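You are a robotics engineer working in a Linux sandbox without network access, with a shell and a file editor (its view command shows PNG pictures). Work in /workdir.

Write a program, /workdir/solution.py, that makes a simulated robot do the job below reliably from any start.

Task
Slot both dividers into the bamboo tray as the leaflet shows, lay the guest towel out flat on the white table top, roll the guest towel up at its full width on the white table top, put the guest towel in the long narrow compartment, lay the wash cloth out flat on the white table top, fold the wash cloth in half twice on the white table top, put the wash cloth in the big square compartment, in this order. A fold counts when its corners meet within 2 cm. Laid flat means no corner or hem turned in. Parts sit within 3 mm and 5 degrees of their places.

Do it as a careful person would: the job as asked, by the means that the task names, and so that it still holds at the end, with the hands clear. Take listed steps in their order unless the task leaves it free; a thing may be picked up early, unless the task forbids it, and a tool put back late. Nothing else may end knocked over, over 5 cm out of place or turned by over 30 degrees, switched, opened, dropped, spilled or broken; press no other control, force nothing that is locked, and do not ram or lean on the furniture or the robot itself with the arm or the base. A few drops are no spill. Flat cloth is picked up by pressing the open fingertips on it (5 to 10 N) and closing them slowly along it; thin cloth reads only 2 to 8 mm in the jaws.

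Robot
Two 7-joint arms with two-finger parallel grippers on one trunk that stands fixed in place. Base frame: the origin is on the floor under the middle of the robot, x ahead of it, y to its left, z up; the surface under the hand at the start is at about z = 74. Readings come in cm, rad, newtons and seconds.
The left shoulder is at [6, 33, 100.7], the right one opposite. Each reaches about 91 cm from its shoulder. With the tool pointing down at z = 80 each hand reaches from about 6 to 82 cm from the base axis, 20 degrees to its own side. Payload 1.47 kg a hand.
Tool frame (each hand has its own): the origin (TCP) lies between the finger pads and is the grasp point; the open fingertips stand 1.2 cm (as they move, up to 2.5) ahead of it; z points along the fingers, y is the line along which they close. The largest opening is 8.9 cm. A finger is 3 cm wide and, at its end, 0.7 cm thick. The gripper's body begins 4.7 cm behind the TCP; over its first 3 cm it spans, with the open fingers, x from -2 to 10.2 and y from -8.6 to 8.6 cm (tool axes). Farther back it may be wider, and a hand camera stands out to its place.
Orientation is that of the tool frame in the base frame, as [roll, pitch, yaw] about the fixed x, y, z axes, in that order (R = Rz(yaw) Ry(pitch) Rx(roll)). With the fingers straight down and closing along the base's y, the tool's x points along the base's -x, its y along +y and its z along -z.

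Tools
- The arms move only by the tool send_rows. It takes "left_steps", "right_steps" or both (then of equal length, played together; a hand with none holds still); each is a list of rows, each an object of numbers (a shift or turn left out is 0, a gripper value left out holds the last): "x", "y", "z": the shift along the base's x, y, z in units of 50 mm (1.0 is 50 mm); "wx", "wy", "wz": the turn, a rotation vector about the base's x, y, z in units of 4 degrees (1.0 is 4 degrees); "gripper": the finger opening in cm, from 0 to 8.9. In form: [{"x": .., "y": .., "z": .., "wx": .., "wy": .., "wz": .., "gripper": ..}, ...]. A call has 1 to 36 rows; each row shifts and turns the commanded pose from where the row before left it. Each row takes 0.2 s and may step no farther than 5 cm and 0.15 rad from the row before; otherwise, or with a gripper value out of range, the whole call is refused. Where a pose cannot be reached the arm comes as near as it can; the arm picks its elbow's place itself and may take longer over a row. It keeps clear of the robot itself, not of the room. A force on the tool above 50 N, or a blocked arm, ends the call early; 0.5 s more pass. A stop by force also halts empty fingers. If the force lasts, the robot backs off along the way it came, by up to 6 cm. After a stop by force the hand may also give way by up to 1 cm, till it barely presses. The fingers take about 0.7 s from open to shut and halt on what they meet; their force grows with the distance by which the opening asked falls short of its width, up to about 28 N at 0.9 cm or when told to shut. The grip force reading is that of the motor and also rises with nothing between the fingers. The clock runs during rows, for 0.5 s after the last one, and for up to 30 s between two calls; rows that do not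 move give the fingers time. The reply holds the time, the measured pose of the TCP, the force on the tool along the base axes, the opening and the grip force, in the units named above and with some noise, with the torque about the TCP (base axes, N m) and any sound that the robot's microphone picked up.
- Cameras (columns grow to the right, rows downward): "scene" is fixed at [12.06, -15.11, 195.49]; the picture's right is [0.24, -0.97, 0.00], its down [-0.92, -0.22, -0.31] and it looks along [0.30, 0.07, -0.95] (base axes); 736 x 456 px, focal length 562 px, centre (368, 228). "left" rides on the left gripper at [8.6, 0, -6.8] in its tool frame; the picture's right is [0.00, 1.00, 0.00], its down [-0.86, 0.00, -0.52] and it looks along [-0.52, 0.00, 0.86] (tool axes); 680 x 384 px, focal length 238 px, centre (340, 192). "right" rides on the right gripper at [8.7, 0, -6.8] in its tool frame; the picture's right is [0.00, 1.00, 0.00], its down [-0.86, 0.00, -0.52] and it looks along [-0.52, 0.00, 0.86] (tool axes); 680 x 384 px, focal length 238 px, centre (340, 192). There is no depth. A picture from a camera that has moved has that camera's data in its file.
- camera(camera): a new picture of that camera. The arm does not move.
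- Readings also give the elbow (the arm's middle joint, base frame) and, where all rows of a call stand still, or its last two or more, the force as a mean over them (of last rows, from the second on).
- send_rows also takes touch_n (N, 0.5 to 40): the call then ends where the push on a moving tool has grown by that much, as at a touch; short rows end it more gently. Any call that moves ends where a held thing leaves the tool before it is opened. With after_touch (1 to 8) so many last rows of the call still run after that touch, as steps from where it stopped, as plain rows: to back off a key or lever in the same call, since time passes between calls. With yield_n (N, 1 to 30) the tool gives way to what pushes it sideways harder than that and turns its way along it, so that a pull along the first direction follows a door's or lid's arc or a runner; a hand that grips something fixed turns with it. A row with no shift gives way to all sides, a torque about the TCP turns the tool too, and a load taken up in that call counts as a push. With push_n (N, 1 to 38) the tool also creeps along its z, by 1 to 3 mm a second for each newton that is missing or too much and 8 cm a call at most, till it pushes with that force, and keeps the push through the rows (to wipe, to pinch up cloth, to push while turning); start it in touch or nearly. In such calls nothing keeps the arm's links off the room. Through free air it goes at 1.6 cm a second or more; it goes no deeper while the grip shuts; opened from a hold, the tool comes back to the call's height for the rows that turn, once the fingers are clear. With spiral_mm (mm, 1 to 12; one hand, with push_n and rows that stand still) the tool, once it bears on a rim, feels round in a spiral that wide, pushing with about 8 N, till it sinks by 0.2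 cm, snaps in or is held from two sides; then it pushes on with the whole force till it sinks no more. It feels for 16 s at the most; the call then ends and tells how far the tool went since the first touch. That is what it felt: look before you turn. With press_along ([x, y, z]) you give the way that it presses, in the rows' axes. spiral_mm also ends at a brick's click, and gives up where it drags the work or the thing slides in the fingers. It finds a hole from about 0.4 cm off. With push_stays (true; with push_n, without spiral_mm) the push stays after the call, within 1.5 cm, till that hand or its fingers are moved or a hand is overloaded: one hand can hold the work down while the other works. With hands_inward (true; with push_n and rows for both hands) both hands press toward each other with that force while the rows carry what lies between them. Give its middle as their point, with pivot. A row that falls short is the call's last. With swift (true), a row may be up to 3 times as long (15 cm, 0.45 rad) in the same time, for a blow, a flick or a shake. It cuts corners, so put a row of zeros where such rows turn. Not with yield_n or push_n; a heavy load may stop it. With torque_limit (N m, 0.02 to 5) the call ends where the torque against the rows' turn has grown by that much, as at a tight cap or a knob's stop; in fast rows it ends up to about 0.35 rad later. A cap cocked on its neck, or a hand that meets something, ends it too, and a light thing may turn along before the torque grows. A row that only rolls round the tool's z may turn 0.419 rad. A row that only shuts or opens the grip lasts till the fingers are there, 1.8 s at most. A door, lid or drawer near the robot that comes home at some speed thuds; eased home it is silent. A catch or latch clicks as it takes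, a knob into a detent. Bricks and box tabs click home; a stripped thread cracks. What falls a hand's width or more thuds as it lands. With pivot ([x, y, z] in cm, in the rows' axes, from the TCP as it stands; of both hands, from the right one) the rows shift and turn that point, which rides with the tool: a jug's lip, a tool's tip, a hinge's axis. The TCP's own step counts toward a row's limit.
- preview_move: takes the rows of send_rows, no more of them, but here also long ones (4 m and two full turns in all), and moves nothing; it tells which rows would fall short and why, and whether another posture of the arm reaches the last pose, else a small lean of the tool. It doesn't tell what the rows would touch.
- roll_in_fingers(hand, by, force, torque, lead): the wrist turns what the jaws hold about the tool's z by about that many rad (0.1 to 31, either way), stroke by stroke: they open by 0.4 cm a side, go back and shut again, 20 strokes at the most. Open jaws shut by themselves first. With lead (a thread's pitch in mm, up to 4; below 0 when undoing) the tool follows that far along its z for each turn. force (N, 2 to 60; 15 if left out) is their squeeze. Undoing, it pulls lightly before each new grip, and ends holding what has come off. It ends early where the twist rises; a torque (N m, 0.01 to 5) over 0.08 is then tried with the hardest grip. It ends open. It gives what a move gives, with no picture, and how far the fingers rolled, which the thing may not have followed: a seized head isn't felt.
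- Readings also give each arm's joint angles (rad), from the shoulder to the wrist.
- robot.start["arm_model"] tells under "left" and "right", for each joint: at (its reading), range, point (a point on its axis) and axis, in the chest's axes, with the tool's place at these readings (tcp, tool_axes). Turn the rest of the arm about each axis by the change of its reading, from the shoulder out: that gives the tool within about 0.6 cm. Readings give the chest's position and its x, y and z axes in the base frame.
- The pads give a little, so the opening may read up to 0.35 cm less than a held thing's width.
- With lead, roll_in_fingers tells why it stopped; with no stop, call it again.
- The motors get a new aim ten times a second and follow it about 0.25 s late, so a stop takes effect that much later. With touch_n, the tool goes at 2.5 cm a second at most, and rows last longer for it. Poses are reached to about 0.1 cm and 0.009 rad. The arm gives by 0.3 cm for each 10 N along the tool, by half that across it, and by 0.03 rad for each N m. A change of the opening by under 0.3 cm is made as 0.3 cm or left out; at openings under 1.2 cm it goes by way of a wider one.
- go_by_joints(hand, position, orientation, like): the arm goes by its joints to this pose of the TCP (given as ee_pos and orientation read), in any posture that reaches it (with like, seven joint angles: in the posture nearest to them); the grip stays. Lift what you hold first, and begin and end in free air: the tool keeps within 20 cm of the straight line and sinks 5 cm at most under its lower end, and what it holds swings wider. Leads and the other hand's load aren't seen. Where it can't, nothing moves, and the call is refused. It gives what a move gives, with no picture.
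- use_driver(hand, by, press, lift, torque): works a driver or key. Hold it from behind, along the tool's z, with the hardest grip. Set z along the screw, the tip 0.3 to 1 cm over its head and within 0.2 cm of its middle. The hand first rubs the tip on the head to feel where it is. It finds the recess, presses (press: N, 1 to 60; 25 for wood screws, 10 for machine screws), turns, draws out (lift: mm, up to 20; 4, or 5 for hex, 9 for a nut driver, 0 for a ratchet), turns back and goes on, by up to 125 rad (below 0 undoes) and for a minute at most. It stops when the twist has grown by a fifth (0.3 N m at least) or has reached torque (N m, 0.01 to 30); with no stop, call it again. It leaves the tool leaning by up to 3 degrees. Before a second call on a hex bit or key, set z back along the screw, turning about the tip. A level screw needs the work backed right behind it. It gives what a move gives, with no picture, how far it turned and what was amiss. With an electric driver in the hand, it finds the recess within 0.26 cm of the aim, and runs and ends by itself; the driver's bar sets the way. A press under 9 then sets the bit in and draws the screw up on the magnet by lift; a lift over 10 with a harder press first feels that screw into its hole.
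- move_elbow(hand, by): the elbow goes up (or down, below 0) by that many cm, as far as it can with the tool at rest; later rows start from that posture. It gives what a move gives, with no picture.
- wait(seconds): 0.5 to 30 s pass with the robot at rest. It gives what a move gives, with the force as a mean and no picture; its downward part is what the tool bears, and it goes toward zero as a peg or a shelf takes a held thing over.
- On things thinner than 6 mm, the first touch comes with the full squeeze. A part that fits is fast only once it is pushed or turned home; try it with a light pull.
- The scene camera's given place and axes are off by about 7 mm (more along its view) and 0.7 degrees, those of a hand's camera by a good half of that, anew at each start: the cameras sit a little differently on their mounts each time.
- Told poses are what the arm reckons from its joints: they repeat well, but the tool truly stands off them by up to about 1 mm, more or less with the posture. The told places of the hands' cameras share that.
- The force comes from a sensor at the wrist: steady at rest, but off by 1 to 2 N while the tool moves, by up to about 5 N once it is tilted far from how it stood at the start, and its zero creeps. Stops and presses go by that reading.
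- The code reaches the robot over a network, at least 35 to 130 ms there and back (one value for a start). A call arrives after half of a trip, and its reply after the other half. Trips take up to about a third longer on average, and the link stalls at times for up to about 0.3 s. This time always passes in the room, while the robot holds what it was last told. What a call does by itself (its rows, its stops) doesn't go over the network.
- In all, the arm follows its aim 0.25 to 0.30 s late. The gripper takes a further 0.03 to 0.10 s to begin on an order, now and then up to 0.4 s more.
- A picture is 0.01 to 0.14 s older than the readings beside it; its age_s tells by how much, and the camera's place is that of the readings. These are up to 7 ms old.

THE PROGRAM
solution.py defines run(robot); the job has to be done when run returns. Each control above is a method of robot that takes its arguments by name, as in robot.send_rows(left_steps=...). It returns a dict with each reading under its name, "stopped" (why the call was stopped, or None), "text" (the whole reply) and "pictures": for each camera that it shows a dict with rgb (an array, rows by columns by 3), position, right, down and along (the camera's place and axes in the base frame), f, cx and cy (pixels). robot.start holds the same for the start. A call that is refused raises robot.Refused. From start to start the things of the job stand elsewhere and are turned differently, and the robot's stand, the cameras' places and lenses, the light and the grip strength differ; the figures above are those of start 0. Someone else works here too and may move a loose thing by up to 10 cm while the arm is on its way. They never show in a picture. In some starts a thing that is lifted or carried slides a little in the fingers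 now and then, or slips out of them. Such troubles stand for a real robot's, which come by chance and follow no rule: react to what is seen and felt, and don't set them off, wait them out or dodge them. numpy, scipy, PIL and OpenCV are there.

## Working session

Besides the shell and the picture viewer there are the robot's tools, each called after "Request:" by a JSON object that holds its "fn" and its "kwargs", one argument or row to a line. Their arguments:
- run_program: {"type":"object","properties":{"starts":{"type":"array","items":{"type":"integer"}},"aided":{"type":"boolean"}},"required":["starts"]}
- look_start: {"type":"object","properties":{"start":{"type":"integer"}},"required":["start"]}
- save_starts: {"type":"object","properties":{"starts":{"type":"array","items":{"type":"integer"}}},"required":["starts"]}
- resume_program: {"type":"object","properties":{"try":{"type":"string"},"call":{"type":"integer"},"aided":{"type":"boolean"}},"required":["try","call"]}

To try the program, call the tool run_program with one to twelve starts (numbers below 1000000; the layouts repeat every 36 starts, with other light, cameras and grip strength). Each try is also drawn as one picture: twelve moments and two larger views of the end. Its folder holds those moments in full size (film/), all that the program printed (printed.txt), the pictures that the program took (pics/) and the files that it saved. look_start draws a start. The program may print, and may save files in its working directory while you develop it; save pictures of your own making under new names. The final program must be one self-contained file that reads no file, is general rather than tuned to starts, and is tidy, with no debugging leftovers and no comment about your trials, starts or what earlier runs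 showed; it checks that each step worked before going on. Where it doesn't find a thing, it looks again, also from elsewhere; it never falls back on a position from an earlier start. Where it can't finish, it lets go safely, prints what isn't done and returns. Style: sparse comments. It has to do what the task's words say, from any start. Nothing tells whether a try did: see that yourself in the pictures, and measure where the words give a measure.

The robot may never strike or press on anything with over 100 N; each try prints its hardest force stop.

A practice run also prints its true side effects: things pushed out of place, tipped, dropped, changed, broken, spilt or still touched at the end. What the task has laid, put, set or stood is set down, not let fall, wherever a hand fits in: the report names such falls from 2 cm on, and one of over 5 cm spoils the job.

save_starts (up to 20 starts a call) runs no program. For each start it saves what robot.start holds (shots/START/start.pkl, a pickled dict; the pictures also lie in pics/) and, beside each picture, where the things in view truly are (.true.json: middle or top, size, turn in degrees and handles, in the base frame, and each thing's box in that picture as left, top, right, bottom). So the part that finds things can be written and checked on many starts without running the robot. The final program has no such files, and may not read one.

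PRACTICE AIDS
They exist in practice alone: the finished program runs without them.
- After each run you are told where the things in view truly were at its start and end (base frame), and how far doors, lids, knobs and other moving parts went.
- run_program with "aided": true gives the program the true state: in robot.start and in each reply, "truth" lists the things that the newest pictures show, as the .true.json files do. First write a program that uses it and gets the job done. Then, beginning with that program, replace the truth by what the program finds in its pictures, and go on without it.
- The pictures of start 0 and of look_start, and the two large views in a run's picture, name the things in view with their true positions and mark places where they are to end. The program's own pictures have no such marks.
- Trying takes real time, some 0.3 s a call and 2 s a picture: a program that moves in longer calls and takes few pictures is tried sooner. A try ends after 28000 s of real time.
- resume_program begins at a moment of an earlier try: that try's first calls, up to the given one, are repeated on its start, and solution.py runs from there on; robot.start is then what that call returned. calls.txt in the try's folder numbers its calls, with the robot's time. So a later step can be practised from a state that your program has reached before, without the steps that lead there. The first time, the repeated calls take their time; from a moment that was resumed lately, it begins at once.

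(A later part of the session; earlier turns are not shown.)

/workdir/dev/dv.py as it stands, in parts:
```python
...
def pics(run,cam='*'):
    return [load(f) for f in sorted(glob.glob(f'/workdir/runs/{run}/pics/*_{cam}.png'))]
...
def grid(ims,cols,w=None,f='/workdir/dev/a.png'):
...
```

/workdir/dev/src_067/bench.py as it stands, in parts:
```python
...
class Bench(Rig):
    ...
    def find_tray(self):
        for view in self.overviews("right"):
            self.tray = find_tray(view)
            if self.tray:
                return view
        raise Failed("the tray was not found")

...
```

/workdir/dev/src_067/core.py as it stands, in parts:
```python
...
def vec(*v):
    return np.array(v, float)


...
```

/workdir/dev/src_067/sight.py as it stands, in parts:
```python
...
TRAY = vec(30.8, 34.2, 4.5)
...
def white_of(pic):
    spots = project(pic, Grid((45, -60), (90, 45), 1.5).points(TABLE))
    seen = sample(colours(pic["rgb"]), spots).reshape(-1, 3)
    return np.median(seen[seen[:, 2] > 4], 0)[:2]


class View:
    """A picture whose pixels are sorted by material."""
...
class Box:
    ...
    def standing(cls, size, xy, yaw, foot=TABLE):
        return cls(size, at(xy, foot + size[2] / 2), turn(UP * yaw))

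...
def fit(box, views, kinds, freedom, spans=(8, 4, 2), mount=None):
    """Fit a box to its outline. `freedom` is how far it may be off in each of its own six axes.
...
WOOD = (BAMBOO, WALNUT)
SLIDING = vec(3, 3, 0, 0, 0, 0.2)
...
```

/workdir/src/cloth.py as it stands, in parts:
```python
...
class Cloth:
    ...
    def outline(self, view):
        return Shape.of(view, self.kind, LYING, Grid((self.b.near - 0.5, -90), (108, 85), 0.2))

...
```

View /workdir/runs/075_start1337/film.png

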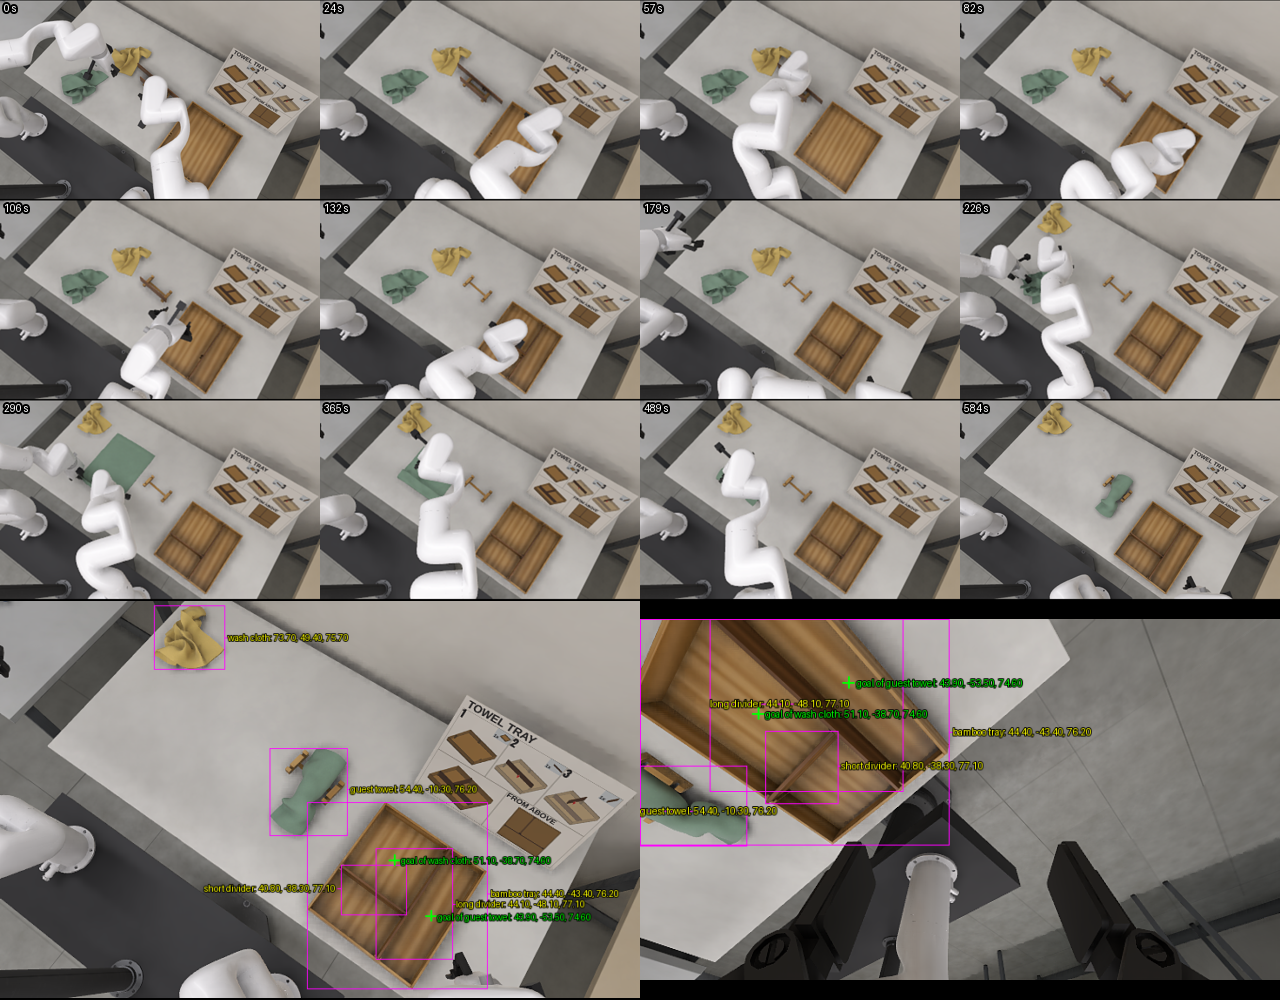

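```bash
cd /workdir; ls runs/075_start1337/pics | tail -26; cat src/bench.py
```

```text
294_right.json
294_right.png
298_right.json
298_right.png
301_right.json
301_right.png
304_right.json
304_right.png
307_right.json
307_right.png
310_right.json
310_right.png
313_right.json
313_right.png
316_right.json
316_right.png
320_right.json
320_right.png
323_right.json
323_right.png
326_right.json
326_right.png
329_right.json
329_right.png
334_right.json
334_right.png
from sight import *

# ---------------------------------------------------------------- looking and travelling

EYE = vec(8.65, 0, -6.8)
GAZE = 0.54  # the lean at which a hand's camera looks straight down
REST = {"left": vec(28, 60, 106), "right": vec(28, -62, 106)}


def eye_pose(eye, yaw, tilt=0.0, grip=OPEN):
    """The pose that has the camera at `eye`, looking down and `tilt` toward `yaw`."""
    lean = heading(yaw) * (GAZE + tilt)
    return pose(eye - down(yaw, lean) @ EYE, yaw, lean, grip)


def frame(P):
    return P[:3], down(P[3], P[4:6])


def backed(P, by, grip=None):
    return moved(P, *(frame(P)[1][:, 2] * -by), grip=grip)


class Bench(Rig):
    """The arms with their cameras, and what is known of the table."""

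    def __init__(self, robot):
        super().__init__(robot)
        self.white, self.mount = {}, {h: np.zeros(6) for h in HANDS}
        self.tray = self.near = self.left = self.front = self.lane = None

    def laden(self, hand):
        return self.width(hand) > 0.12 and self.grip[hand] < max(2.9, self.width(hand) - 0.12)

    def slack(self, hand, P):
        return self.arms[hand].slack(*frame(P))

    def wrist(self, hand, P):
        return P[:3] - frame(P)[1][:, 2] * self.arms[hand].along

    def twist(self, hand, P):
        return abs(P[3] - self.bearing(hand, P))

    def yaw(self, hand, p, a, period=2 * math.pi):
        """The heading `a`, give or take whole periods, that turns the wrist least."""
        middle = self.bearing(hand, p)
        return middle + wrap(a - middle, period)

    def clearance(self, places, yaws):
        """The gap between two upright hands at these places, and between their wrists and forearms."""
        grippers, arms = [], []
        for hand, xy, yaw in zip(HANDS, places, yaws):
            ahead, back = heading(yaw), unit(self.arms[hand].shoulder[:2] - xy)
            grippers.append([xy + ahead * x + perp(ahead) * y for x, y in ((0, -5.5), (0, 0), (0, 5.5), (8, -2.5), (8, 2.5))])
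            arms.append([xy + back * x for x in (0, 7.6, 15, 22)])
        return min(distance.cdist(*grippers).min() - 7.0, distance.cdist(*arms).min() - 12.5)

    def within_reach(self, hand, P, margin=1.5):
        P = P.copy()
        while self.slack(hand, P) < margin:
            P[:2] += unit(self.arms[hand].shoulder[:2] - P[:2]) * 0.5
        while self.wrist(hand, P)[0] < 15 and norm(self.wrist(hand, P) - self.arms[hand].shoulder) < 26:
            P[0] += 0.5
        return P

    def settle(self, paths):
        for _ in range(2):
            if any(norm(self.pose(h)[:3] - P[:3]) + 16 * norm(self.pose(h)[3:6] - P[3:6]) > 0.06
                   for h, P in paths.items()):
                self.go(paths, 8)

    def travel(self, goals, height=90, speed=24):
        """Up to `height` if lower, across, and down to the goals."""
        paths = {}
        for hand, goal in goals.items():
            here = self.pose(hand)
            paths[hand] = [self.within_reach(hand, moved(P, dz=max(height - P[2], 0)), 0.3) for P in (here, goal)] + [goal]
        self.go(paths, speed)

    def unwind(self, hand, P):
        """Go to the high pose P by the joints if the elbow has wandered from above the arm's line."""
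        q = self.now[hand + "_joint angles"]
        side = -1 if hand == "left" else 1
        bearing = angle(P[:2] - self.arms[hand].shoulder[:2])
        if abs(q[2]) < 0.8 and abs(q[0] - side * bearing) < 1.1 and abs(q[4]) < 1.5:
            return
        here = self.pose(hand)
        self.go({hand: self.within_reach(hand, moved(here, dz=max(103 - here[2], 0)))})
        try:
            self.take(self.robot.go_by_joints(
                hand=hand, position=P[:3].tolist(), orientation=Rotation.from_matrix(frame(P)[1]).as_euler("xyz").tolist(),
                like=[side * bearing, 0.0, 0.0, 1.8, 0.0, 1.5, float(side * (bearing - P[3]))]))
        except self.robot.Refused:
            pass

    def rest_pose(self, hand):
        return pose(REST[hand], self.bearing(hand, REST[hand]))

    def rest(self, *hands):
        goals = {h: self.rest_pose(h) for h in hands if norm(self.pose(h)[:3] - REST[h]) > 1}
        if goals:
            self.travel(goals, 96)

    def letting_go(self, hand, opening):
        """The way to open the jaws and draw them back."""
        P = self.pose(hand)
        clear = backed(P, 7, opening)
        clear[4] = min(clear[4], max(clear[0] - 45, 0) / 30)
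        return [moved(P, grip=g) for g in (max(opening / 2, P[6]), opening, opening)] + [self.within_reach(hand, clear, 0.3)]

    def withdraw(self, hand, opening):
        """Let go and go to rest, with the elbow raised if the arm is in its own way."""
        for _ in range(3):
            try:
                if self.pose(hand)[2] < 96 or self.laden(hand):
                    self.go({hand: self.letting_go(hand, min(opening, OPEN))}, 12)
                return self.rest(hand)
            except Slipped:
                pass
            except Blocked:
                self.take(self.robot.move_elbow(hand=hand, by=10))
        raise Failed(f"the {hand} arm is stuck")

    def put_down(self, hand):
        """Set down whatever the hand still holds where it is, and take the hand clear."""
        try:
            if self.laden(hand):
                self.move({hand: moved(self.pose(hand), dz=TABLE + 2 - self.pose(hand)[2])}, touch_n=4)
        except Slipped:
            pass
        self.withdraw(hand, self.width(hand) + 2.5)

    def finish(self):
        for hand in HANDS:
            try:
                self.put_down(hand)
            except (Failed, self.robot.Refused):
                print(f"The {hand} hand could not be taken clear.")

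    def see(self, hand):
        pic = self.picture(hand)
        if hand not in self.white:
            self.white[hand] = white_of(pic)
        return View(pic, self.white[hand], self.mount[hand])

    def look(self, hand, P, height=92):
        P = moved(P, grip=self.grip[hand]) if self.laden(hand) else P
        self.travel({hand: self.within_reach(hand, P)}, height)
        self.send({hand: [{}]})
        return self.see(hand)

    def look_down(self, hand, xy, height=34, yaw=None):
        """A view from nearly straight above `xy`, clear of the fingers."""
        yaw = self.bearing(hand, xy) if yaw is None else yaw
        return self.look(hand, eye_pose(at(xy - heading(yaw) * 0.2 * height, TABLE + height), yaw))

    def aimed(self, hand, xy, yaw, height=46):
        """A pose whose camera has all round `xy` in sight, from as nearly above it as the arm reaches."""
        eye = at(xy - heading(yaw) * 6, TABLE + height)
        while True:
            P = eye_pose(eye, yaw, math.atan2((xy - eye[:2]) @ heading(yaw) - 8, height))
            if self.slack(hand, P) > 1.5:
                return self.within_reach(hand, P)
            eye[:2] += unit(self.arms[hand].shoulder[:2] - eye[:2])

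    def overviews(self, hand):
        """Wide views of the table, one after another, for as long as they are wanted."""
        side = 1 if hand == "left" else -1
        for x, y, tilt in ((42, 30, 0.2), (34, 45, 0.2), (55, 10, 0.2), (40, 20, -0.1)):
            P = eye_pose(vec(x, side * y, 125), 0, tilt)
            self.unwind(hand, P)
            yield self.look(hand, P, 104)

    def survey(self):
        self.travel({h: eye_pose(vec(42, y, 125), 0, 0.2) for h, y in zip(HANDS, (30, -30))}, 108)
        for view in self.overviews("left"):
            self.near, self.left = table_edges(view)
            if self.near and self.left:
                break
        else:
            raise Failed("the table's edges were not found")
        self.find_tray()
        self.rest("left")
        self.calibrate()

    def find_tray(self):
        for view in self.overviews("right"):
            self.tray = find_tray(view)
            if self.tray:
                return view
        raise Failed("the tray was not found")

    def calibrate(self):
        """Find how each camera sits on its hand, and the tray's exact place, from views all round the tray."""
        for _ in range(3):
            middle, bearing = self.tray.p[:2], self.bearing("right", self.tray.p)
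            views = [self.look("right", pose(at(middle + heading(bearing + a) * 5.5, z), bearing + a))
                     for a, z in ((-2.1, 106), (-0.3, 93), (2.1, 104))]
            views.append(self.look_down("right", middle, 42))
            tray, share, mount = fit(self.tray, views, WOOD, SLIDING, (16, 8, 4, 2, 2), np.zeros(6))
            tray = right_way_tray(tray, views)
            if tray and share > 0.75:
                self.tray, self.mount["right"] = tray, mount
                return
            self.find_tray()
        raise Failed("the tray could not be measured")

    def track_tray(self, view):
        """Bring the tray's place up to date. False if the view does not show it clearly."""
        tray, share, _ = fit(self.tray, [view], WOOD, SLIDING + vec(0, 0, 0.1, 0.003, 0.003, 0), (10, 5, 2))
        if share > 0.84:
            self.tray = Box.standing(TRAY, tray.p, tray.yaw)
        return share > 0.84

    def refind_tray(self):
        """Look for the tray afresh, wherever it has been moved to."""
        old, view = self.tray, self.look_down("right", self.tray.p[:2], 48)
        self.tray = find_tray(view)
        if not self.tray:
            view = self.find_tray()
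        self.tray = self.tray if abs(wrap(self.tray.yaw - old.yaw)) < math.pi / 2 else self.tray.reversed()
        self.track_tray(view)

    def find_lane(self):
        """The free strip of the table that both hands reach best: its near end and its right side."""
        self.rest("right")
        self.front, self.lane = max(self.near + 3.5, 37), -13.0
        self.widen_lane(next(self.overviews("left")), 0)

    def widen_lane(self, view, least):
        """Keep the lane clear of the rack and the tray, if they stand in it by more than `least`."""
        kinds = view.kinds(WHOLE.points(TABLE + 1))
        cloth = ndimage.binary_dilation(WHOLE.opened(kinds >= GREEN, 1.5), WHOLE.disc(4))
        x, y = WHOLE.xy[..., 0], WHOLE.xy[..., 1]
        wood = np.isin(kinds, WOOD) & ~cloth & (x > self.near) & (x < self.front + 48) & (y < self.left - 40)
        wood = np.any(WHOLE.pieces(wood, 4) + [wood & False], 0)
        lane = np.max((y + np.where(x < self.front + 20, 6.0, 3.5))[wood], initial=self.lane)
        if lane > self.lane + least:
            self.lane = lane
```

```bash
cd /workdir; python3 dev/vs.py 3 450 '075_start1337/pics/29[0-9]_right.png' '075_start1337/pics/3*_right.png'; sed -n 130,333p src/sight.py
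```

```text
14
        self.size, self.p, self.R = size, np.asarray(p, float), R

    @classmethod
    def standing(cls, size, xy, yaw, foot=TABLE):
        return cls(size, at(xy, foot + size[2] / 2), turn(UP * yaw))

    @property
    def yaw(self):
        return angle(self.R[:, 0])

    def point(self, local):
        return self.p + np.asarray(local, float) @ self.R.T

    def corners(self):
        return self.point(self.SIGNS * self.size / 2)

    def nudged(self, d):
        """Shifted by d[:3] and turned by d[3:] in its own axes."""
        return Box(self.size, self.point(d[:3]), self.R @ turn(d[3:]))

    def reversed(self):
        return self.nudged(vec(0, 0, 0, 0, 0, math.pi))


def outline(view, box, span, kinds):
    """Points of the box's outline, where the picture has them, their normals, and how many were in sight."""
    local = Box.SIGNS * box.size / 2
    hull = cv2.convexHull(project(view.pic, box.corners()).astype(np.float32), returnPoints=False)[:, 0]
    inner = project(view.pic, box.p)
    points, normals = [], []
    for i, j in zip(hull, np.roll(hull, -1)):
        u, v = project(view.pic, box.point(local[[i, j]]))
        count = int(np.clip(norm(v - u) / 4, 5, 40))
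        n = perp(unit(v - u))
        points += [local[i] + (local[j] - local[i]) * t for t in np.linspace(0, 1, count + 4)[2:-2]]
        normals += [n * np.sign(n @ (u - inner))] * count
    points, normals = np.array(points), np.array(normals)
    px = project(view.pic, box.point(points))
    t = np.arange(-span - 3, span + 3.01, 0.5)
    lines = px[:, None] + t[None, :, None] * normals[:, None]
    kind = sample(view.kind, lines, HIDDEN, nearest=True)
    mine, behind = np.isin(kind, kinds), (kind == PLAIN) | (kind == BAMBOO) & (BAMBOO not in kinds)
    on_wood = (kind[:, -6:] == BAMBOO).all(1, keepdims=True) & (BAMBOO not in kinds)
    behind &= (kind == BAMBOO) == on_wood
    signal = np.where(on_wood, sample(view.shade, lines), sample(view.warmth, lines))
    fall = np.pad(signal[:, :-2] - signal[:, 2:], ((0, 0), (1, 1))).clip(0)
    edge = np.where(mine[:, 2:-10] & behind[:, 11:-1] & behind[:, 12:], fall[:, 6:-6], 0)
    best = (edge * np.exp(-0.5 * (t[6:-6] / span) ** 2)).argmax(1)
    row = np.arange(len(px))
    near = best[:, None] + 6 + np.arange(-4, 5)
    weight = fall[row[:, None], near] ** 2
    offset = (weight * t[near]).sum(1) / np.maximum(weight.sum(1), 1e-6)
    good = edge[row, best] > 3
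    in_sight = (good | np.isin(kind[:, len(t) // 2 + np.array([-4, 6])], (PLAIN, BAMBOO, WALNUT)).all(1)).sum()
    return points[good], (px + offset[:, None] * normals)[good], normals[good], in_sight


def fit(box, views, kinds, freedom, spans=(8, 4, 2), mount=None):
    """Fit a box to its outline. `freedom` is how far it may be off in each of its own six axes.

    With `mount`, the camera's mount is fitted too. Returns the box, the share of the outline that agrees
    and the mount."""
    first, freedom = box, np.asarray(freedom, float)
    spread = np.r_[freedom, np.repeat([0.5, 0.008], 3) * (mount is not None)]
    free, state = spread > 0, np.zeros(12)

    def misses(x, found):
        state[free] = x * spread[free]
        moved_box, out = first.nudged(state[:6]), []
        for view, (points, px, normals, _) in zip(views, found):
            pic = view.pic if mount is None else remount(view.raw, state[6:])
            out.append(((project(pic, moved_box.point(points)) - px) * normals).sum(1))
        return np.concatenate(out)

    if mount is not None:
        state[6:] = mount
    x = state[free] / spread[free]
    for span in spans:
        found = [outline(view, box, span, kinds) for view in views]
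        if sum(len(f[0]) for f in found) < 8:
            return box, 0.0, mount
        for _ in range(4):
            error = misses(x, found)
            J = np.stack([misses(x + 1e-3 * e, found) - error for e in np.eye(len(x))], 1) * 1e3
            weight = 1 / (1 + (error / (0.25 * span)) ** 2)
            x = x - np.linalg.solve(J.T * weight @ J + np.eye(len(x)), J.T * weight @ error + x)
        error = misses(x, found)
        box = first.nudged(state[:6])
        if mount is not None:
            for view in views:
                view.pic = remount(view.raw, state[6:])
    close = max(1.0, 0.15 * views[0].pic["f"] / norm(box.p - views[0].pic["position"]))
    return box, (np.abs(error) < close).sum() / max(sum(f[3] for f in found), 40), state[6:].copy()


WOOD = (BAMBOO, WALNUT)
SLIDING = vec(3, 3, 0, 0, 0, 0.2)


def table_edges(view):
    """The x of the table's near edge and the y of its left edge."""
    grid = Grid((15, -10), (85, 90), 0.25)
    light = sample(view.light, project(view.pic, grid.points(TABLE)), float(view.level))
    plain = view.kinds(grid.points(TABLE)) == PLAIN
    bright = np.where(plain, light > view.level - 0.33, np.nan)
    x, y = grid.xy[:, 0, 0], grid.xy[0, :, 1]

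    def share(patch, axis):
        return np.nansum(patch, axis) / np.maximum(np.isfinite(patch).sum(axis), 1)

    near = x[(share(bright[:, y < 42], 1) < 0.5) & (x < 50)]
    left = y[(share(bright[x > 50], 0) < 0.5) & (y > 35)]
    return (near.max() if len(near) else None), (left.min() if len(left) else None)


def find_tray(view):
    mask = WHOLE.opened(WHOLE.closed(view.upright(WHOLE, WOOD, (TABLE + 0.5, TABLE + 4.3)), 1.5), 9)
    fits = []
    for piece in WHOLE.pieces(mask, 400):
        middle, _, _, yaw = WHOLE.rectangle(piece)
        for a in (yaw, yaw + math.pi / 2):
            fits.append(fit(Box.standing(TRAY, middle, a), [view], WOOD, vec(3, 3, 0.3, 0.01, 0.01, 0.2), (16, 8, 4))[:2])
    box, share = max(fits, key=lambda f: f[1], default=(None, 0))
    return Box.standing(TRAY, box.p, box.yaw) if share > 0.45 else None


def right_way_tray(tray, views):
    """The tray or the tray turned end for end, whichever has its three slots where they belong."""
    x, y, _ = TRAY / 2 - WALL - 0.45
    slots = [(vec(CROSS[0], y, 2), 0), (vec(CROSS[0], -y, 2), 0), (vec(x, CROSS[1], 2), 1)]
    options = (tray, tray.reversed())
    seen = [[v.ripple(b.point(place), b.R[:, axis]) for b in options] for v in views for place, axis in slots]
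    scores = np.mean([pair for pair in seen if None not in pair] or [[0, 0]], 0)
    return options[scores.argmax()] if scores.max() > 2 * scores.min() else None


def silhouette(pic, box, margin=0):
    mask = np.zeros(pic["rgb"].shape[:2], np.uint8)
    corners = Box(box.size + 2 * margin, box.p, box.R).corners()
    hull = cv2.convexHull(np.clip(project(pic, corners) * 8, -3e4, 3e4).astype(np.int32))
    return cv2.fillConvexPoly(mask, hull, 1, shift=3) > 0


def strips(view, length, grid, allowed):
    """Places and headings of dark wooden strips of about this length, the likeliest first."""
    mask = (view.kinds(grid.points(TABLE + 3)) == WALNUT) & allowed(grid.xy)
    field = cv2.dilate(mask.astype(np.float32), np.ones((2, 2)))
    field += 0.08 * np.minimum(ndimage.distance_transform_edt(mask) * grid.step, 2.5).astype(np.float32)
    t = np.arange(-0.68 * length, 0.68 * length, grid.step)
    weights = np.clip((length / 2 - np.abs(t)) / (0.08 * length), -1, 1)
    half, angles, scores = len(t) // 2 + 1, np.radians(np.arange(0, 180, 2)), []
    for a in angles:
        kernel = np.zeros((2 * half + 1,) * 2, np.float32)
        np.add.at(kernel, tuple(np.round(half + t * heading(a)[:, None] / grid.step).astype(int)), weights)
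        scores.append(cv2.filter2D(field, -1, kernel / weights.clip(0).sum(), borderType=cv2.BORDER_CONSTANT))
    best, which, found = np.max(scores, 0), np.argmax(scores, 0), []
    while best.max() > 0.6 and len(found) < 3:
        cell = np.unravel_index(best.argmax(), best.shape)
        found.append((grid.xy[cell], angles[which[cell]]))
        best[np.linalg.norm(grid.xy - grid.xy[cell], axis=-1) < 8] = 0
    return found


def fit_divider(views, size, middle, yaw):
    """A divider in any attitude, from a strip in the first view and its looks in the others."""
    gains = [np.where(v.kind == WALNUT, 1, np.where(v.kind == HIDDEN, 0, -1)).astype(np.int8) for v in views]
    spot = project(views[0].pic, at(middle, TABLE + 3))
    guesses = []
    for roll in np.radians(np.arange(-75, 91, 15)):
        for pitch in (-0.24, -0.12, 0, 0.12, 0.24):
            R = turn(UP * yaw) @ turn(vec(0, pitch, 0)) @ turn(vec(roll, 0, 0))
            lowest = TABLE + np.abs(R[2]) @ size / 2
            for z in np.arange(lowest, TABLE + 8.5, 0.7):
                box = Box(size, on_plane(views[0].pic, spot, z), R)
                guesses.append((sum(int(g[silhouette(v.pic, box)].sum()) for v, g in zip(views, gains)), box))
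    guesses.sort(key=lambda g: -g[0])
    fits = [fit(box, views, (WALNUT,), vec(2, 1, 1, 0.2, 0.1, 0.1), (8, 5, 3, 2))[:2] for _, box in guesses[:6]]
    box, share = max(fits, key=lambda f: f[1])
    if share < 0.35:
        return None
    if box.R[2, 2] > 0.985 and abs(box.R[2, 0]) < 0.035:
        box = Box(size, box.p, turn(UP * box.yaw))
        box = fit(box, views[:1], (WALNUT,), vec(1, 0.3, 0.05, 0, 0, 0.02), (3, 2))[0]
    elif abs(box.R[2, 2]) < 0.35:
        box = box.nudged(vec(0, 0, 0, math.atan(box.R[2, 2] / box.R[2, 1]), 0, 0))
        box = fit(box, views, (WALNUT,), vec(1, 0.2, 0.5, 0, 0.02, 0.02), (3, 2))[0]
    return box


def right_way_long(box, views, known=None):
    """The long divider with its ribs on its -y face and toward +x. `known` is where +x pointed last."""
    if known is not None and box.R[:, 0] @ known < 0:
        box = box.reversed()
    standing = abs(box.R[2, 2]) > 0.5
    if standing and known is not None:
        return box
    others = [box.reversed()] if standing else [box.nudged(vec(0, 0, 0, math.pi, 0, 0))]
    if not standing and known is None:
        others += [box.reversed(), others[0].reversed()]
    options = [box] + others
    facing = [max((b.p - v.pic["position"]) @ b.R[:, 1] for v in views) for b in options]
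    scores = [np.mean([v.ripple(b.point(vec(CROSS[1], -0.85, 1.2)), b.R[:, 0]) or 0 for v in views])
              * (standing or f > 0) for b, f in zip(options, facing)]
    return options[np.argmax(scores) if max(scores) > 0.6 else np.argmin(facing)]
```

View /workdir/dev/a.png

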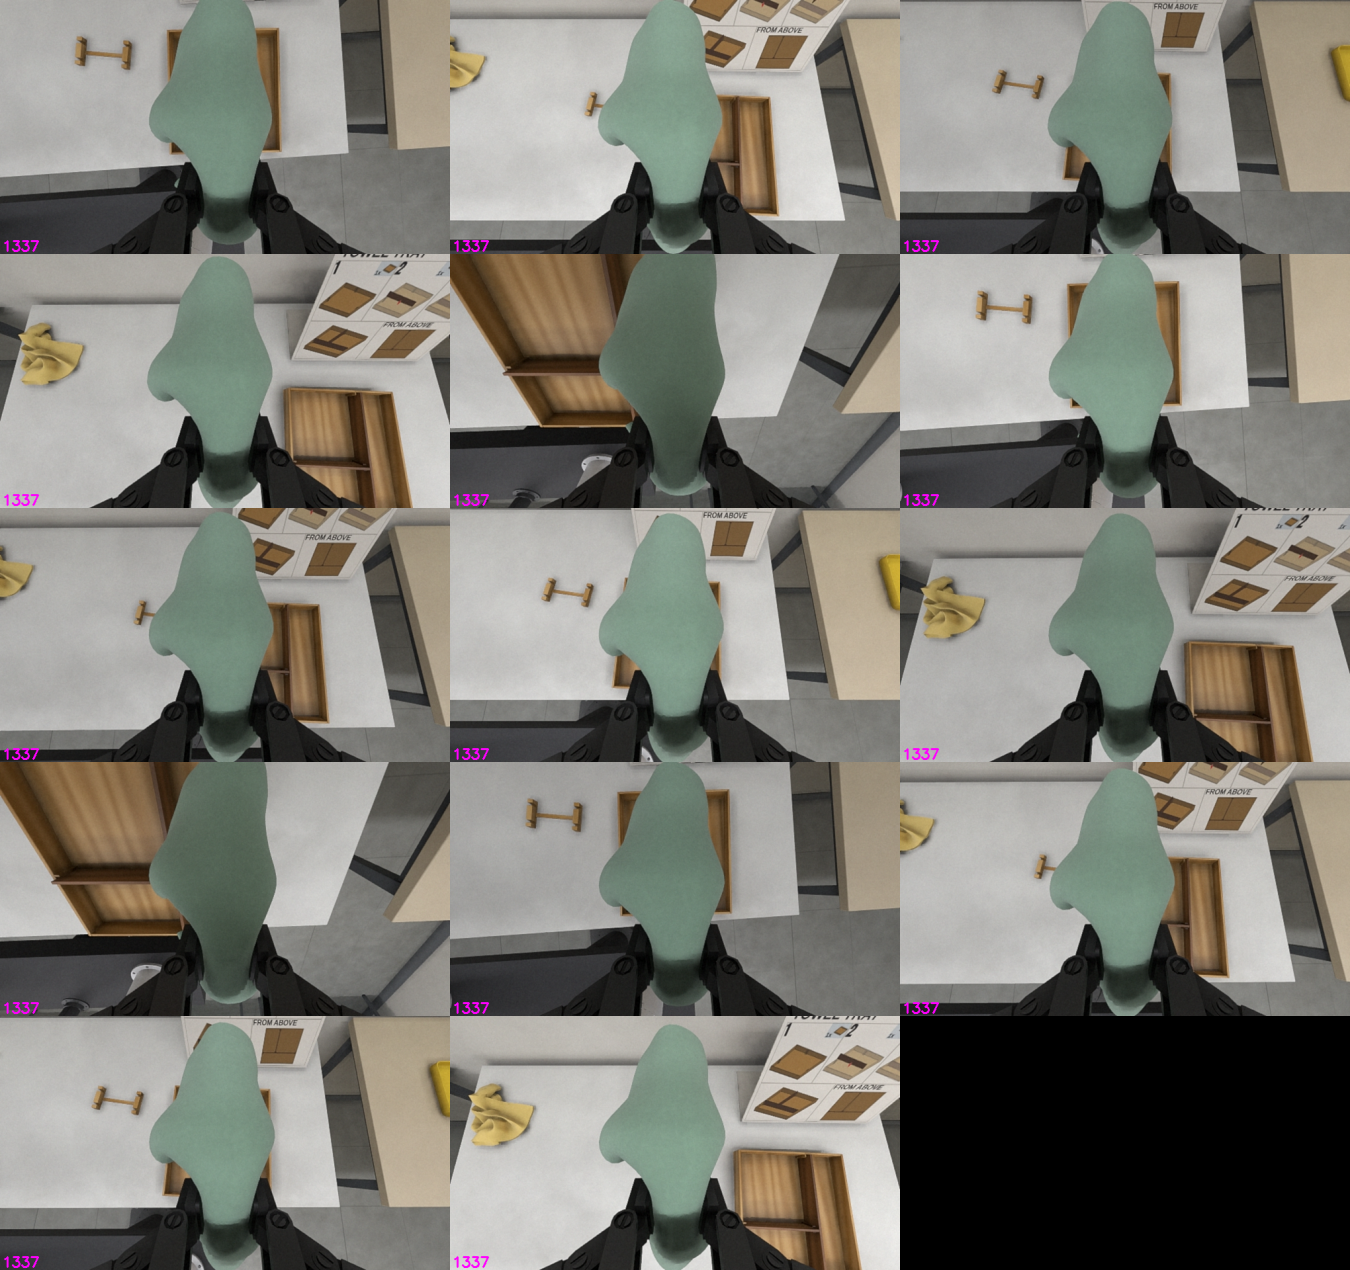

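```bash
cd /workdir; sed -n 1,128p src/sight.py; cat runs/075_start1337/pics/307_right.json | head -c 600; cat dev/dv.py
```

```text
from core import *

# ---------------------------------------------------------------- seeing

TABLE = 74.0
TRAY = vec(30.8, 34.2, 4.5)
WALL = 0.6
LONG = vec(32.8, 0.6, 5.0)
SHORT = vec(19.3, 0.6, 5.0)
CROSS = vec(-5.0, 3.8)  # where the dividers meet, in the tray's frame
PLAIN, HIDDEN, BAMBOO, WALNUT, GREEN, YELLOW = range(6)


def remount(pic, mount):
    """The picture's camera, shifted by mount[:3] and turned by mount[3:] in its own axes."""
    axes = np.array([pic["right"], pic["down"], pic["along"]], float).T
    new = axes @ turn(mount[3:])
    return {**pic, "position": np.array(pic["position"]) + axes @ mount[:3],
            "right": new[:, 0], "down": new[:, 1], "along": new[:, 2]}


def sample(image, px, border=0, nearest=False):
    px = np.asarray(px, np.float32)
    flat = px.reshape(-1, 1, 2) if px.ndim != 3 else px
    out = cv2.remap(image, flat[..., 0], flat[..., 1], cv2.INTER_NEAREST if nearest else cv2.INTER_LINEAR,
                    borderMode=cv2.BORDER_CONSTANT, borderValue=border)
    return out.reshape(px.shape[:-1] + image.shape[2:])


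def colours(rgb):
    """Per pixel: log red/green, log green/blue and log brightness."""
    f = np.log(cv2.GaussianBlur(rgb.astype(np.float32), (0, 0), 0.8) + 3)
    return np.stack([f[..., 0] - f[..., 1], f[..., 1] - f[..., 2], f[..., 1]], -1)


class Grid:
    """A patch of the table seen from above: rows along x, columns along y."""

    def __init__(self, low, high, step):
        self.low, self.step = np.asarray(low, float), step
        self.xy = np.stack(np.meshgrid(np.arange(low[0], high[0], step), np.arange(low[1], high[1], step),
                                       indexing="ij"), -1)

    def points(self, z):
        return np.dstack([self.xy, np.full(self.xy.shape[:2], z)])

    @classmethod
    def around(cls, xy, radius, step):
        return cls(xy[:2] - radius, xy[:2] + radius, step)

    def cell(self, xy):
        return ((np.asarray(xy) - self.low) / self.step)[..., ::-1]

    def disc(self, diameter):
        n = int(diameter / self.step) | 1
        return cv2.getStructuringElement(cv2.MORPH_ELLIPSE, (n, n))

    def opened(self, mask, diameter):
        return cv2.morphologyEx(mask.astype(np.uint8), cv2.MORPH_OPEN, self.disc(diameter)) > 0

    def closed(self, mask, diameter):
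        return cv2.morphologyEx(mask.astype(np.uint8), cv2.MORPH_CLOSE, self.disc(diameter)) > 0

    def area(self, mask):
        return float(mask.sum()) * self.step ** 2

    def pieces(self, mask, least):
        labels, count = ndimage.label(mask, np.ones((3, 3)))
        sizes = np.bincount(labels.ravel())[1:] * self.step ** 2
        return [labels == k + 1 for k in np.argsort(-sizes) if sizes[k] >= least]

    def rectangle(self, mask):
        """Middle, length, breadth and heading of the smallest rectangle round the mask."""
        c, (a, b), degrees = cv2.minAreaRect(self.xy[mask].astype(np.float32))
        return vec(*c), max(a, b), min(a, b), math.radians(degrees + (0 if a >= b else 90))


WHOLE = Grid((15, -100), (115, 85), 0.3)


def white_of(pic):
    spots = project(pic, Grid((45, -60), (90, 45), 1.5).points(TABLE))
    seen = sample(colours(pic["rgb"]), spots).reshape(-1, 3)
    return np.median(seen[seen[:, 2] > 4], 0)[:2]


class View:
    """A picture whose pixels are sorted by material."""

    def __init__(self, pic, white, mount):
        self.raw, self.pic = pic, remount(pic, mount)
        c = colours(pic["rgb"])
        a, b, self.light = c[..., 0] - white[0], c[..., 1] - white[1], c[..., 2]
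        self.tint = np.hypot(a, b)
        self.level = np.percentile(self.light[self.tint < 0.1], 80)
        rgb = cv2.GaussianBlur(pic["rgb"].astype(np.float32), (0, 0), 0.6)
        self.warmth = rgb[..., 0] - rgb[..., 2] * np.float32(math.exp(white.sum()))
        self.shade = -rgb[..., 1]
        kind = np.full(a.shape, PLAIN, np.uint8)
        kind[self.light < self.level - 1.0] = HIDDEN
        lit = c[..., 2] + np.maximum(a, 0) > self.level - 1.75
        kind[lit & (self.tint > 0.21) & (a > 0) & (b > 0)] = BAMBOO
        kind[lit & (a > 0.14) & (b > 0.04) & (b < np.maximum(2 * a - 0.19, 1.05 * a))] = WALNUT
        kind[lit & (b > 0.22) & (a < 0.39 * b)] = YELLOW
        kind[lit & (a < -0.1) & (b > -0.02) & (b < -1.5 * a)] = GREEN
        self.kind = kind

    def kinds(self, pts):
        return sample(self.kind, project(self.pic, pts), HIDDEN, nearest=True)

    def hide(self, box, margin):
        self.kind[silhouette(self.pic, box, margin)] = HIDDEN

    def upright(self, grid, kinds, heights):
        """Where these materials fill all these heights, as far as this view can tell."""
        return np.all([np.isin(self.kinds(grid.points(z)), kinds) for z in heights], 0)

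    def ripple(self, middle, along, half=1.1):
        """How much the brightness changes along a short line; None where it is out of sight."""
        line = middle + np.linspace(-half, half, 23)[:, None] * along
        if (self.kinds(line) == HIDDEN).mean() > 0.5:
            return None
        return float(np.abs(np.diff(sample(self.light, project(self.pic, line)))).sum())


class Box:
    SIGNS = np.array([[x, y, z] for x in (-1, 1) for y in (-1, 1) for z in (-1, 1)], float)

{"position": [34.87, -43.0, 121.93], "right": [-0.0671, -0.9977, -0.0011], "down": [-0.9977, 0.0671, 0.0056], "along": [-0.0055, 0.0015, -1.0], "f": 238.4, "cx": 340.0, "cy": 192.0, "age_s": 0.043}import sys; sys.path.insert(0,'/workdir/src')
from core import *
import pickle, time
from PIL import Image
np.set_printoptions(precision=2,suppress=True,linewidth=160)
def truth(rig):
    return {t['name']:t for t in rig.now.get('truth',[])}
def ortho(pic,x0,x1,y0,y1,z=74.2,s=10):
    xs=x1-(np.arange(int((x1-x0)*s))+.5)/s; ys=y1-(np.arange(int((y1-y0)*s))+.5)/s
    P=np.stack([*np.meshgrid(xs,ys,indexing='ij'),np.full((len(xs),len(ys)),z)],-1)
    uv=project(pic,P).astype(np.float32)
    return cv2.remap(pic['rgb'],uv[...,0],uv[...,1],cv2.INTER_CUBIC)
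_n=[0]
def snap(rig,cam,tag='',names=('guest towel','wash cloth'),quiet=False):
    pic=rig.picture(cam); T=truth(rig)
    _n[0]+=1
    im=pic['rgb'].copy()
    for n in names:
        if n in T:
            for i,c in enumerate(T[n]['own_corners']):
                u=project(pic,vec(*c)); 
                if np.abs(u).max()<3000: cv2.circle(im,tuple(int(v) for v in u),2,(255,0,0),-1); cv2.putText(im,str(i),(int(u[0])+3,int(u[1])),0,.4,(255,0,0),1)
    cv2.putText(im,f'{_n[0]} {tag}',(5,20),0,.7,(0,0,255),2)
    Image.fromarray(im).save(f's{_n[0]:02d}.png')
    pickle.dump(dict(pic=pic,now={k:v for k,v in rig.now.items() if k!='pictures'},tag=tag,cam=cam),open(f's{_n[0]:02d}.pkl','wb'))
    if not quiet and names[0] in T: print(_n[0],tag,{k:v for k,v in T[names[0]].items() if k not in('name','corners')})
    return pic
def st(rig,h,tag=''):
    print(tag,h,rig.pose(h),'w',rig.width(h),'F',rig.force(h),'t',rig.now['t'],(rig.now['stopped'] or '')[:45])
def pinch(rig,h,xy,yaw,w=4.0,lean=(0,0),push=7,z0=81):
    P=pose(at(xy,z0),yaw,lean,w)
    rig.move({h:[moved(P,dz=6),P]}); 
    rig.move({h:moved(P,dz=-10)},touch_n=4); st(rig,h,'touch')
    rig.send({h:[dict(gripper=float(g)) for g in [w,w,*np.linspace(w,0,8),0,0]]},push_n=push); st(rig,h,'shut')
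def corners(rig,n='guest towel'):
    return np.array(truth(rig)[n]['own_corners'])
def sides(c): return np.round([norm(c[i]-c[(i+1)%4]) for i in range(4)],1)

_Rig=Rig
class Rig(_Rig):
    def __init__(self,robot):
        if 'arm_model' not in robot.start or 'left_ee_pos' not in robot.start:
            s=robot.wait(seconds=0.5); s['arm_model']=pickle.load(open('/workdir/shots/0/start.pkl','rb'))['arm_model']
            robot.start=s
        super().__init__(robot)
        for h in HANDS:
            if self.now[h+'_grasp_force']>8: self.grip[h]=0.0
def pin(rig,spec,w=6.0,push=7,z0=80,hi=8,n=6):
    # spec: hand -> (xy,yaw,lean)
    P={h:pose(at(s[0],z0),s[1],s[2],w) for h,s in spec.items()}
    rig.move({h:[moved(p,dz=hi),p] for h,p in P.items()})
    for h,p in P.items():
        rig.move({h:moved(p,dz=76.0-z0)},touch_n=3)
    rig.send({h:[dict(gripper=float(g)) for g in [w,*np.linspace(w,0,n),0]] for h in P},push_n=push)
    for h in P: st(rig,h,'shut')
def cyaw(rig,h,xy,d,away=None):
    b=rig.bearing(h,xy); ys=[b+wrap(angle(d)+s*math.pi/2-b) for s in (1,-1)]
    if away is not None: return min(ys,key=lambda y:heading(y)@unit(away-xy)+(abs(y-b)>2.6)*9)
    return min(ys,key=lambda y:abs(y-b))
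def both(rig): return rig.pose('left'),rig.pose('right')
def pairpose(mid,a,half,z,ya,yb,lean=(0,0),g=0):
    n=heading(a)
    return pose(at(mid+half*n,z),ya,lean,g),pose(at(mid-half*n,z),yb,lean,g)
def carry(rig,mid,a,half,z,ya,yb,lean=(0,0),speed=18,n=6,z1=None):
    L,R=both(rig); m0=(L[:2]+R[:2])/2; a0=angle(L[:2]-R[:2]); h0=norm(L[:2]-R[:2])/2
    ls,rs=[],[]
    for t in np.linspace(0,1,n+1)[1:]:
        l,r=pairpose(m0+(mid-m0)*t,a0+wrap(a-a0)*t,h0+(half-h0)*t,L[2]+(z-L[2])*min(1,t*1.5),L[3]+(ya-L[3])*t,R[3]+(yb-R[3])*t)
        l[4:6]=L[4:6]+(vec(*lean)-L[4:6])*t; r[4:6]=R[4:6]+(vec(*lean)-R[4:6])*t
        ls.append(l); rs.append(r)
    rig.move({'left':ls,'right':rs},speed=speed)
def stretch(rig,upto=52):
    L,R=both(rig); n=unit(L[:3]-R[:3]); d=(upto-norm(L[:3]-R[:3]))/2
    rig.move({'left':moved(L,*(n*d)),'right':moved(R,*(-n*d))},speed=5,touch_n=3)
    L,R=both(rig); print('stretch',norm(L[:3]-R[:3]),rig.force('left'),rig.force('right'),rig.width('left'),rig.width('right'),rig.now['t'])
    return norm(L[:3]-R[:3])
def release(rig,w=5,up=8):
    L,R=both(rig)
    rig.move({h:[moved(P,grip=w/2),moved(P,grip=w),moved(P,grip=w),moved(P,dz=up,grip=w)] for h,P in zip(HANDS,(L,R))})
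_send=_Rig.send
def _s(self,rows,**o):
    r=_send(self,rows,**o)
    if r and not ('touch_n' in o and 'as much as was asked' in r): print('STOP',self.now['t'],r[:230])
    return r
Rig.send=_s
D=math.radians
def two(rig,pts,ys=(30,14),speed=10,**o):
    # pts: (tip x, tip z, lean deg (fingers toward +x), grip); the point is the fingertip centre
    out={h:[] for h in HANDS}
    for x,z,l,g in pts:
        ext=tipext(g)
        for h,y,yaw in zip(HANDS,ys,(90,-90)):
            out[h].append(pose((x-ext*math.sin(D(l)),y,z+ext*math.cos(D(l))),D(yaw),(D(l),0),g))
    return rig.move(out,speed=speed,**o)
def tipext(g): return float(np.interp(g,[0,2,3,4.5,6,7.5,8.9],[2.5,2.52,2.48,2.35,2.1,1.72,1.2]))
def side(rig,x,tag='',back=True):
    L=rig.pose('left')
    rig.move({'left':[moved(L,dz=5,grip=8.9),pose((x,47,86),D(90),(0,-.3))]})
    pic=snap(rig,'left',tag)
    im=np.array(Image.open(f's{_n[0]:02d}.png'))[::-1,::-1][134:384,140:540].copy(); cv2.putText(im,f'{_n[0]} {tag}',(5,20),0,.6,(0,0,255),2); Image.fromarray(im).save(f's{_n[0]:02d}.png')
    if back: rig.move({'left':[moved(L,dz=5)]})
def prof(rig,tag='',cam='left',yend=35.3,xr=(29,59),quiet=False):
    # rectified view on the vertical plane through the roll's end
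    pic=rig.picture(cam); _n[0]+=1; s=24
    xs=xr[0]+(np.arange(int((xr[1]-xr[0])*s))+.5)/s; zs=82-(np.arange(9*s)+.5)/s
    X,Z=np.meshgrid(xs,zs); uv=project(pic,np.stack([X,np.full_like(X,yend),Z],-1)).astype(np.float32)
    im=cv2.remap(pic['rgb'],uv[...,0],uv[...,1],cv2.INTER_CUBIC)
    im=(255*(im/255.)**0.75).astype(np.uint8)
    for x in range(int(xr[0])+1,int(xr[1])):
        u=int((x-xr[0])*s); cv2.line(im,(u,9*s-(12 if x%5==0 else 5)),(u,9*s),(255,0,0),1)
        if x%5==0: cv2.putText(im,str(x),(u+2,9*s-4),0,.45,(255,0,0),1)
    cv2.putText(im,f'{_n[0]} {tag}',(5,20),0,.6,(0,0,255),2); Image.fromarray(im).save(f's{_n[0]:02d}.png')
    pickle.dump(dict(pic=pic,now={k:v for k,v in rig.now.items() if k!='pictures'},tag=tag,cam=cam),open(f's{_n[0]:02d}.pkl','wb'))
    t=truth(rig).get('guest towel')
    if t and not quiet: print(_n[0],tag,t['top_z'],[(c[0],c[2]) for c in t['own_corners']],{k:v for k,v in t.items() if k not in('name','corners','centre','top_z','own_corners')},rig.width('left'))
def side(rig,x,tag='',**k):
    L=rig.pose('left')
    rig.move({'left':[moved(L,dz=3,grip=8.9),pose((x,38,84),D(90),(0,-.45)),pose((x,39,80.5),D(90),(0,-.45))]},speed=24)
    prof(rig,tag,**k)
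    rig.move({'left':[pose((x,38,84),D(90),(0,-.45)),moved(L,dz=3)]},speed=24)
def palm(rig,pts,ys=(29.5,14.5),g=4,speed=6,lean=0,**o):
    out={h:[pose((x-tip_reach(g)*math.sin(D(lean)),y,z+tip_reach(g)*math.cos(D(lean))+1.5*abs(math.sin(D(lean)))),0,(D(lean),0),g) for x,z in pts] for h,y in zip(HANDS,ys)}
    return rig.move(out,speed=speed,**o)
def green(rgb):
    f=cv2.GaussianBlur(rgb,(0,0),1).astype(float)+4
    return (np.log(f[...,1]/f[...,0])>0.06)
def side(rig,x,tag='',yend=35.3,**k):
    L=rig.pose('left')
    rig.move({'left':[moved(L,dz=3),pose((x,40,85),D(90),(0,-.3)),pose((x,40,80.5),D(90),(0,-.45))]},speed=24)
    pic=rig.picture('left') if 0 else None
    prof(rig,tag,yend=yend,xr=(round(x)-12,round(x)+12),**k)
    pic=rig.now['pictures']['left']; m=green(pic['rgb'])
    xs=np.arange(x-10,x+10,.05); nose=x+10
    for z in (74.5,74.9,75.3,75.7):
        uv=project(pic,np.stack([xs,0*xs+yend-.7,0*xs+z],-1)).round().astype(int)
        ok=(uv[:,0]>=0)&(uv[:,0]<680)&(uv[:,1]>=0)&(uv[:,1]<384); g=np.zeros(len(xs),bool); g[ok]=m[uv[ok,1],uv[ok,0]]
        if g.any(): nose=min(nose,xs[g.argmax()])
    rig.move({'left':[pose((x,40,85),D(90),(0,-.3)),moved(L,dz=3)]},speed=24)
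    return nose
def jaw(xr,zr,l,g,real=None):
    # from the rear finger's inner tip edge to the middle between the tips
    w=g if real is None else real
    return (xr+w/2*math.cos(D(l)),zr+w/2*math.sin(D(l)),l,g)
import json,glob,os
def load(f):
    j=json.load(open(f[:-4]+'.json')); p={k:(np.array(v) if isinstance(v,list) else v) for k,v in j.items()}
    p['rgb']=np.array(Image.open(f).convert('RGB')); p['file']=f; return p
def pics(run,cam='*'):
    return [load(f) for f in sorted(glob.glob(f'/workdir/runs/{run}/pics/*_{cam}.png'))]
def truth0(s):
    T={}
    for f in glob.glob(f'/workdir/shots/{s%36}/pics/*.true.json'):
        for t in json.load(open(f))['things']: T[t['name']]=t
    return T
def grid(ims,cols,w=None,f='/workdir/dev/a.png'):
    w=w or max(i.shape[1] for i in ims)
    ims=[cv2.resize(i,(w,int(i.shape[0]*w/i.shape[1])),interpolation=cv2.INTER_AREA if w<i.shape[1] else cv2.INTER_CUBIC) for i in ims]
    h=max(i.shape[0] for i in ims); out=[]
    for i in ims:
        o=np.zeros((h,w,3),np.uint8); o[:i.shape[0]]=i if i.ndim==3 else i[...,None]; out.append(o)
    while len(out)%cols: out.append(np.zeros((h,w,3),np.uint8))
    Image.fromarray(np.vstack([np.hstack(out[i:i+cols]) for i in range(0,len(out),cols)])).save(f)
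```

```bash
cd /workdir/dev; cat > tr1.py <<'E'
import sys; sys.path[:0]=['/workdir/src','/workdir/dev']
from dv import load, grid, pics
from wash import *
P=pics('075_start1337','right'); white=white_of(P[0])
tray=Box.standing(TRAY,vec(44.4,-43.4),math.radians(87)); ims=[]
for p in P[-17:]:
    v=View(p,white,np.zeros(6))
    t,share,_=fit(tray,[v],WOOD,SLIDING+vec(0,0,.1,.003,.003,0),(10,5,2)); pts,px,n,ins=outline(v,t,2,WOOD)
    f=find_tray(v)
    print(p['file'][-14:],round(share,2),len(pts),ins,t.p.round(1),round(math.degrees(t.yaw),1),f and f.p.round(1))
    if p['file'][-13:-10] in('291','307','320','304','294'):
        im=np.array([[200,200,200],[0,0,0],[230,160,60],[100,50,0],[0,160,0],[255,255,0]],np.uint8)[v.kind]
        for u in px: cv2.circle(im,tuple(int(k) for k in u),2,(255,0,0),-1)
        ims.append(im)
grid(ims,2,600)
E
python3 tr1.py
```

```text
/272_right.png 0.5 20 20 [ 44.4 -43.7  76.3] 87.4 None
/281_right.png 0.65 26 26 [ 44.4 -43.7  76.3] 87.5 None
/288_right.png 0.57 31 53 [ 45.3 -43.5  76.2] 87.3 None
/291_right.png 0.96 81 84 [ 44.5 -43.5  76.3] 87.5 None
/294_right.png 1.0 69 69 [ 44.5 -43.5  76.3] 87.5 None
/298_right.png 0.94 47 50 [ 44.5 -43.5  76.3] 87.5 None
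/301_right.png 1.0 102 102 [ 44.7 -43.7  76.2] 87.6 [ 44.7 -43.7  76.2]
/304_right.png 0.8 32 33 [ 44.7 -43.5  76.2] 87.3 None
/307_right.png 0.96 82 85 [ 44.5 -43.5  76.3] 87.5 None
/310_right.png 1.0 69 69 [ 44.5 -43.6  76.3] 87.6 None
/313_right.png 0.92 45 49 [ 44.5 -43.5  76.3] 87.5 None
/316_right.png 1.0 103 103 [ 44.7 -43.7  76.2] 87.5 [ 44.6 -43.8  76.2]
/320_right.png 0.54 29 54 [ 45.6 -43.6  76.2] 87.3 None
/323_right.png 0.95 81 85 [ 44.5 -43.5  76.3] 87.5 None
/326_right.png 0.99 68 69 [ 44.5 -43.6  76.3] 87.6 None
/329_right.png 0.9 45 50 [ 44.5 -43.5  76.3] 87.5 None
/334_right.png 1.0 103 103 [ 44.7 -43.7  76.2] 87.5 [ 44.7 -43.7  76.2]
```

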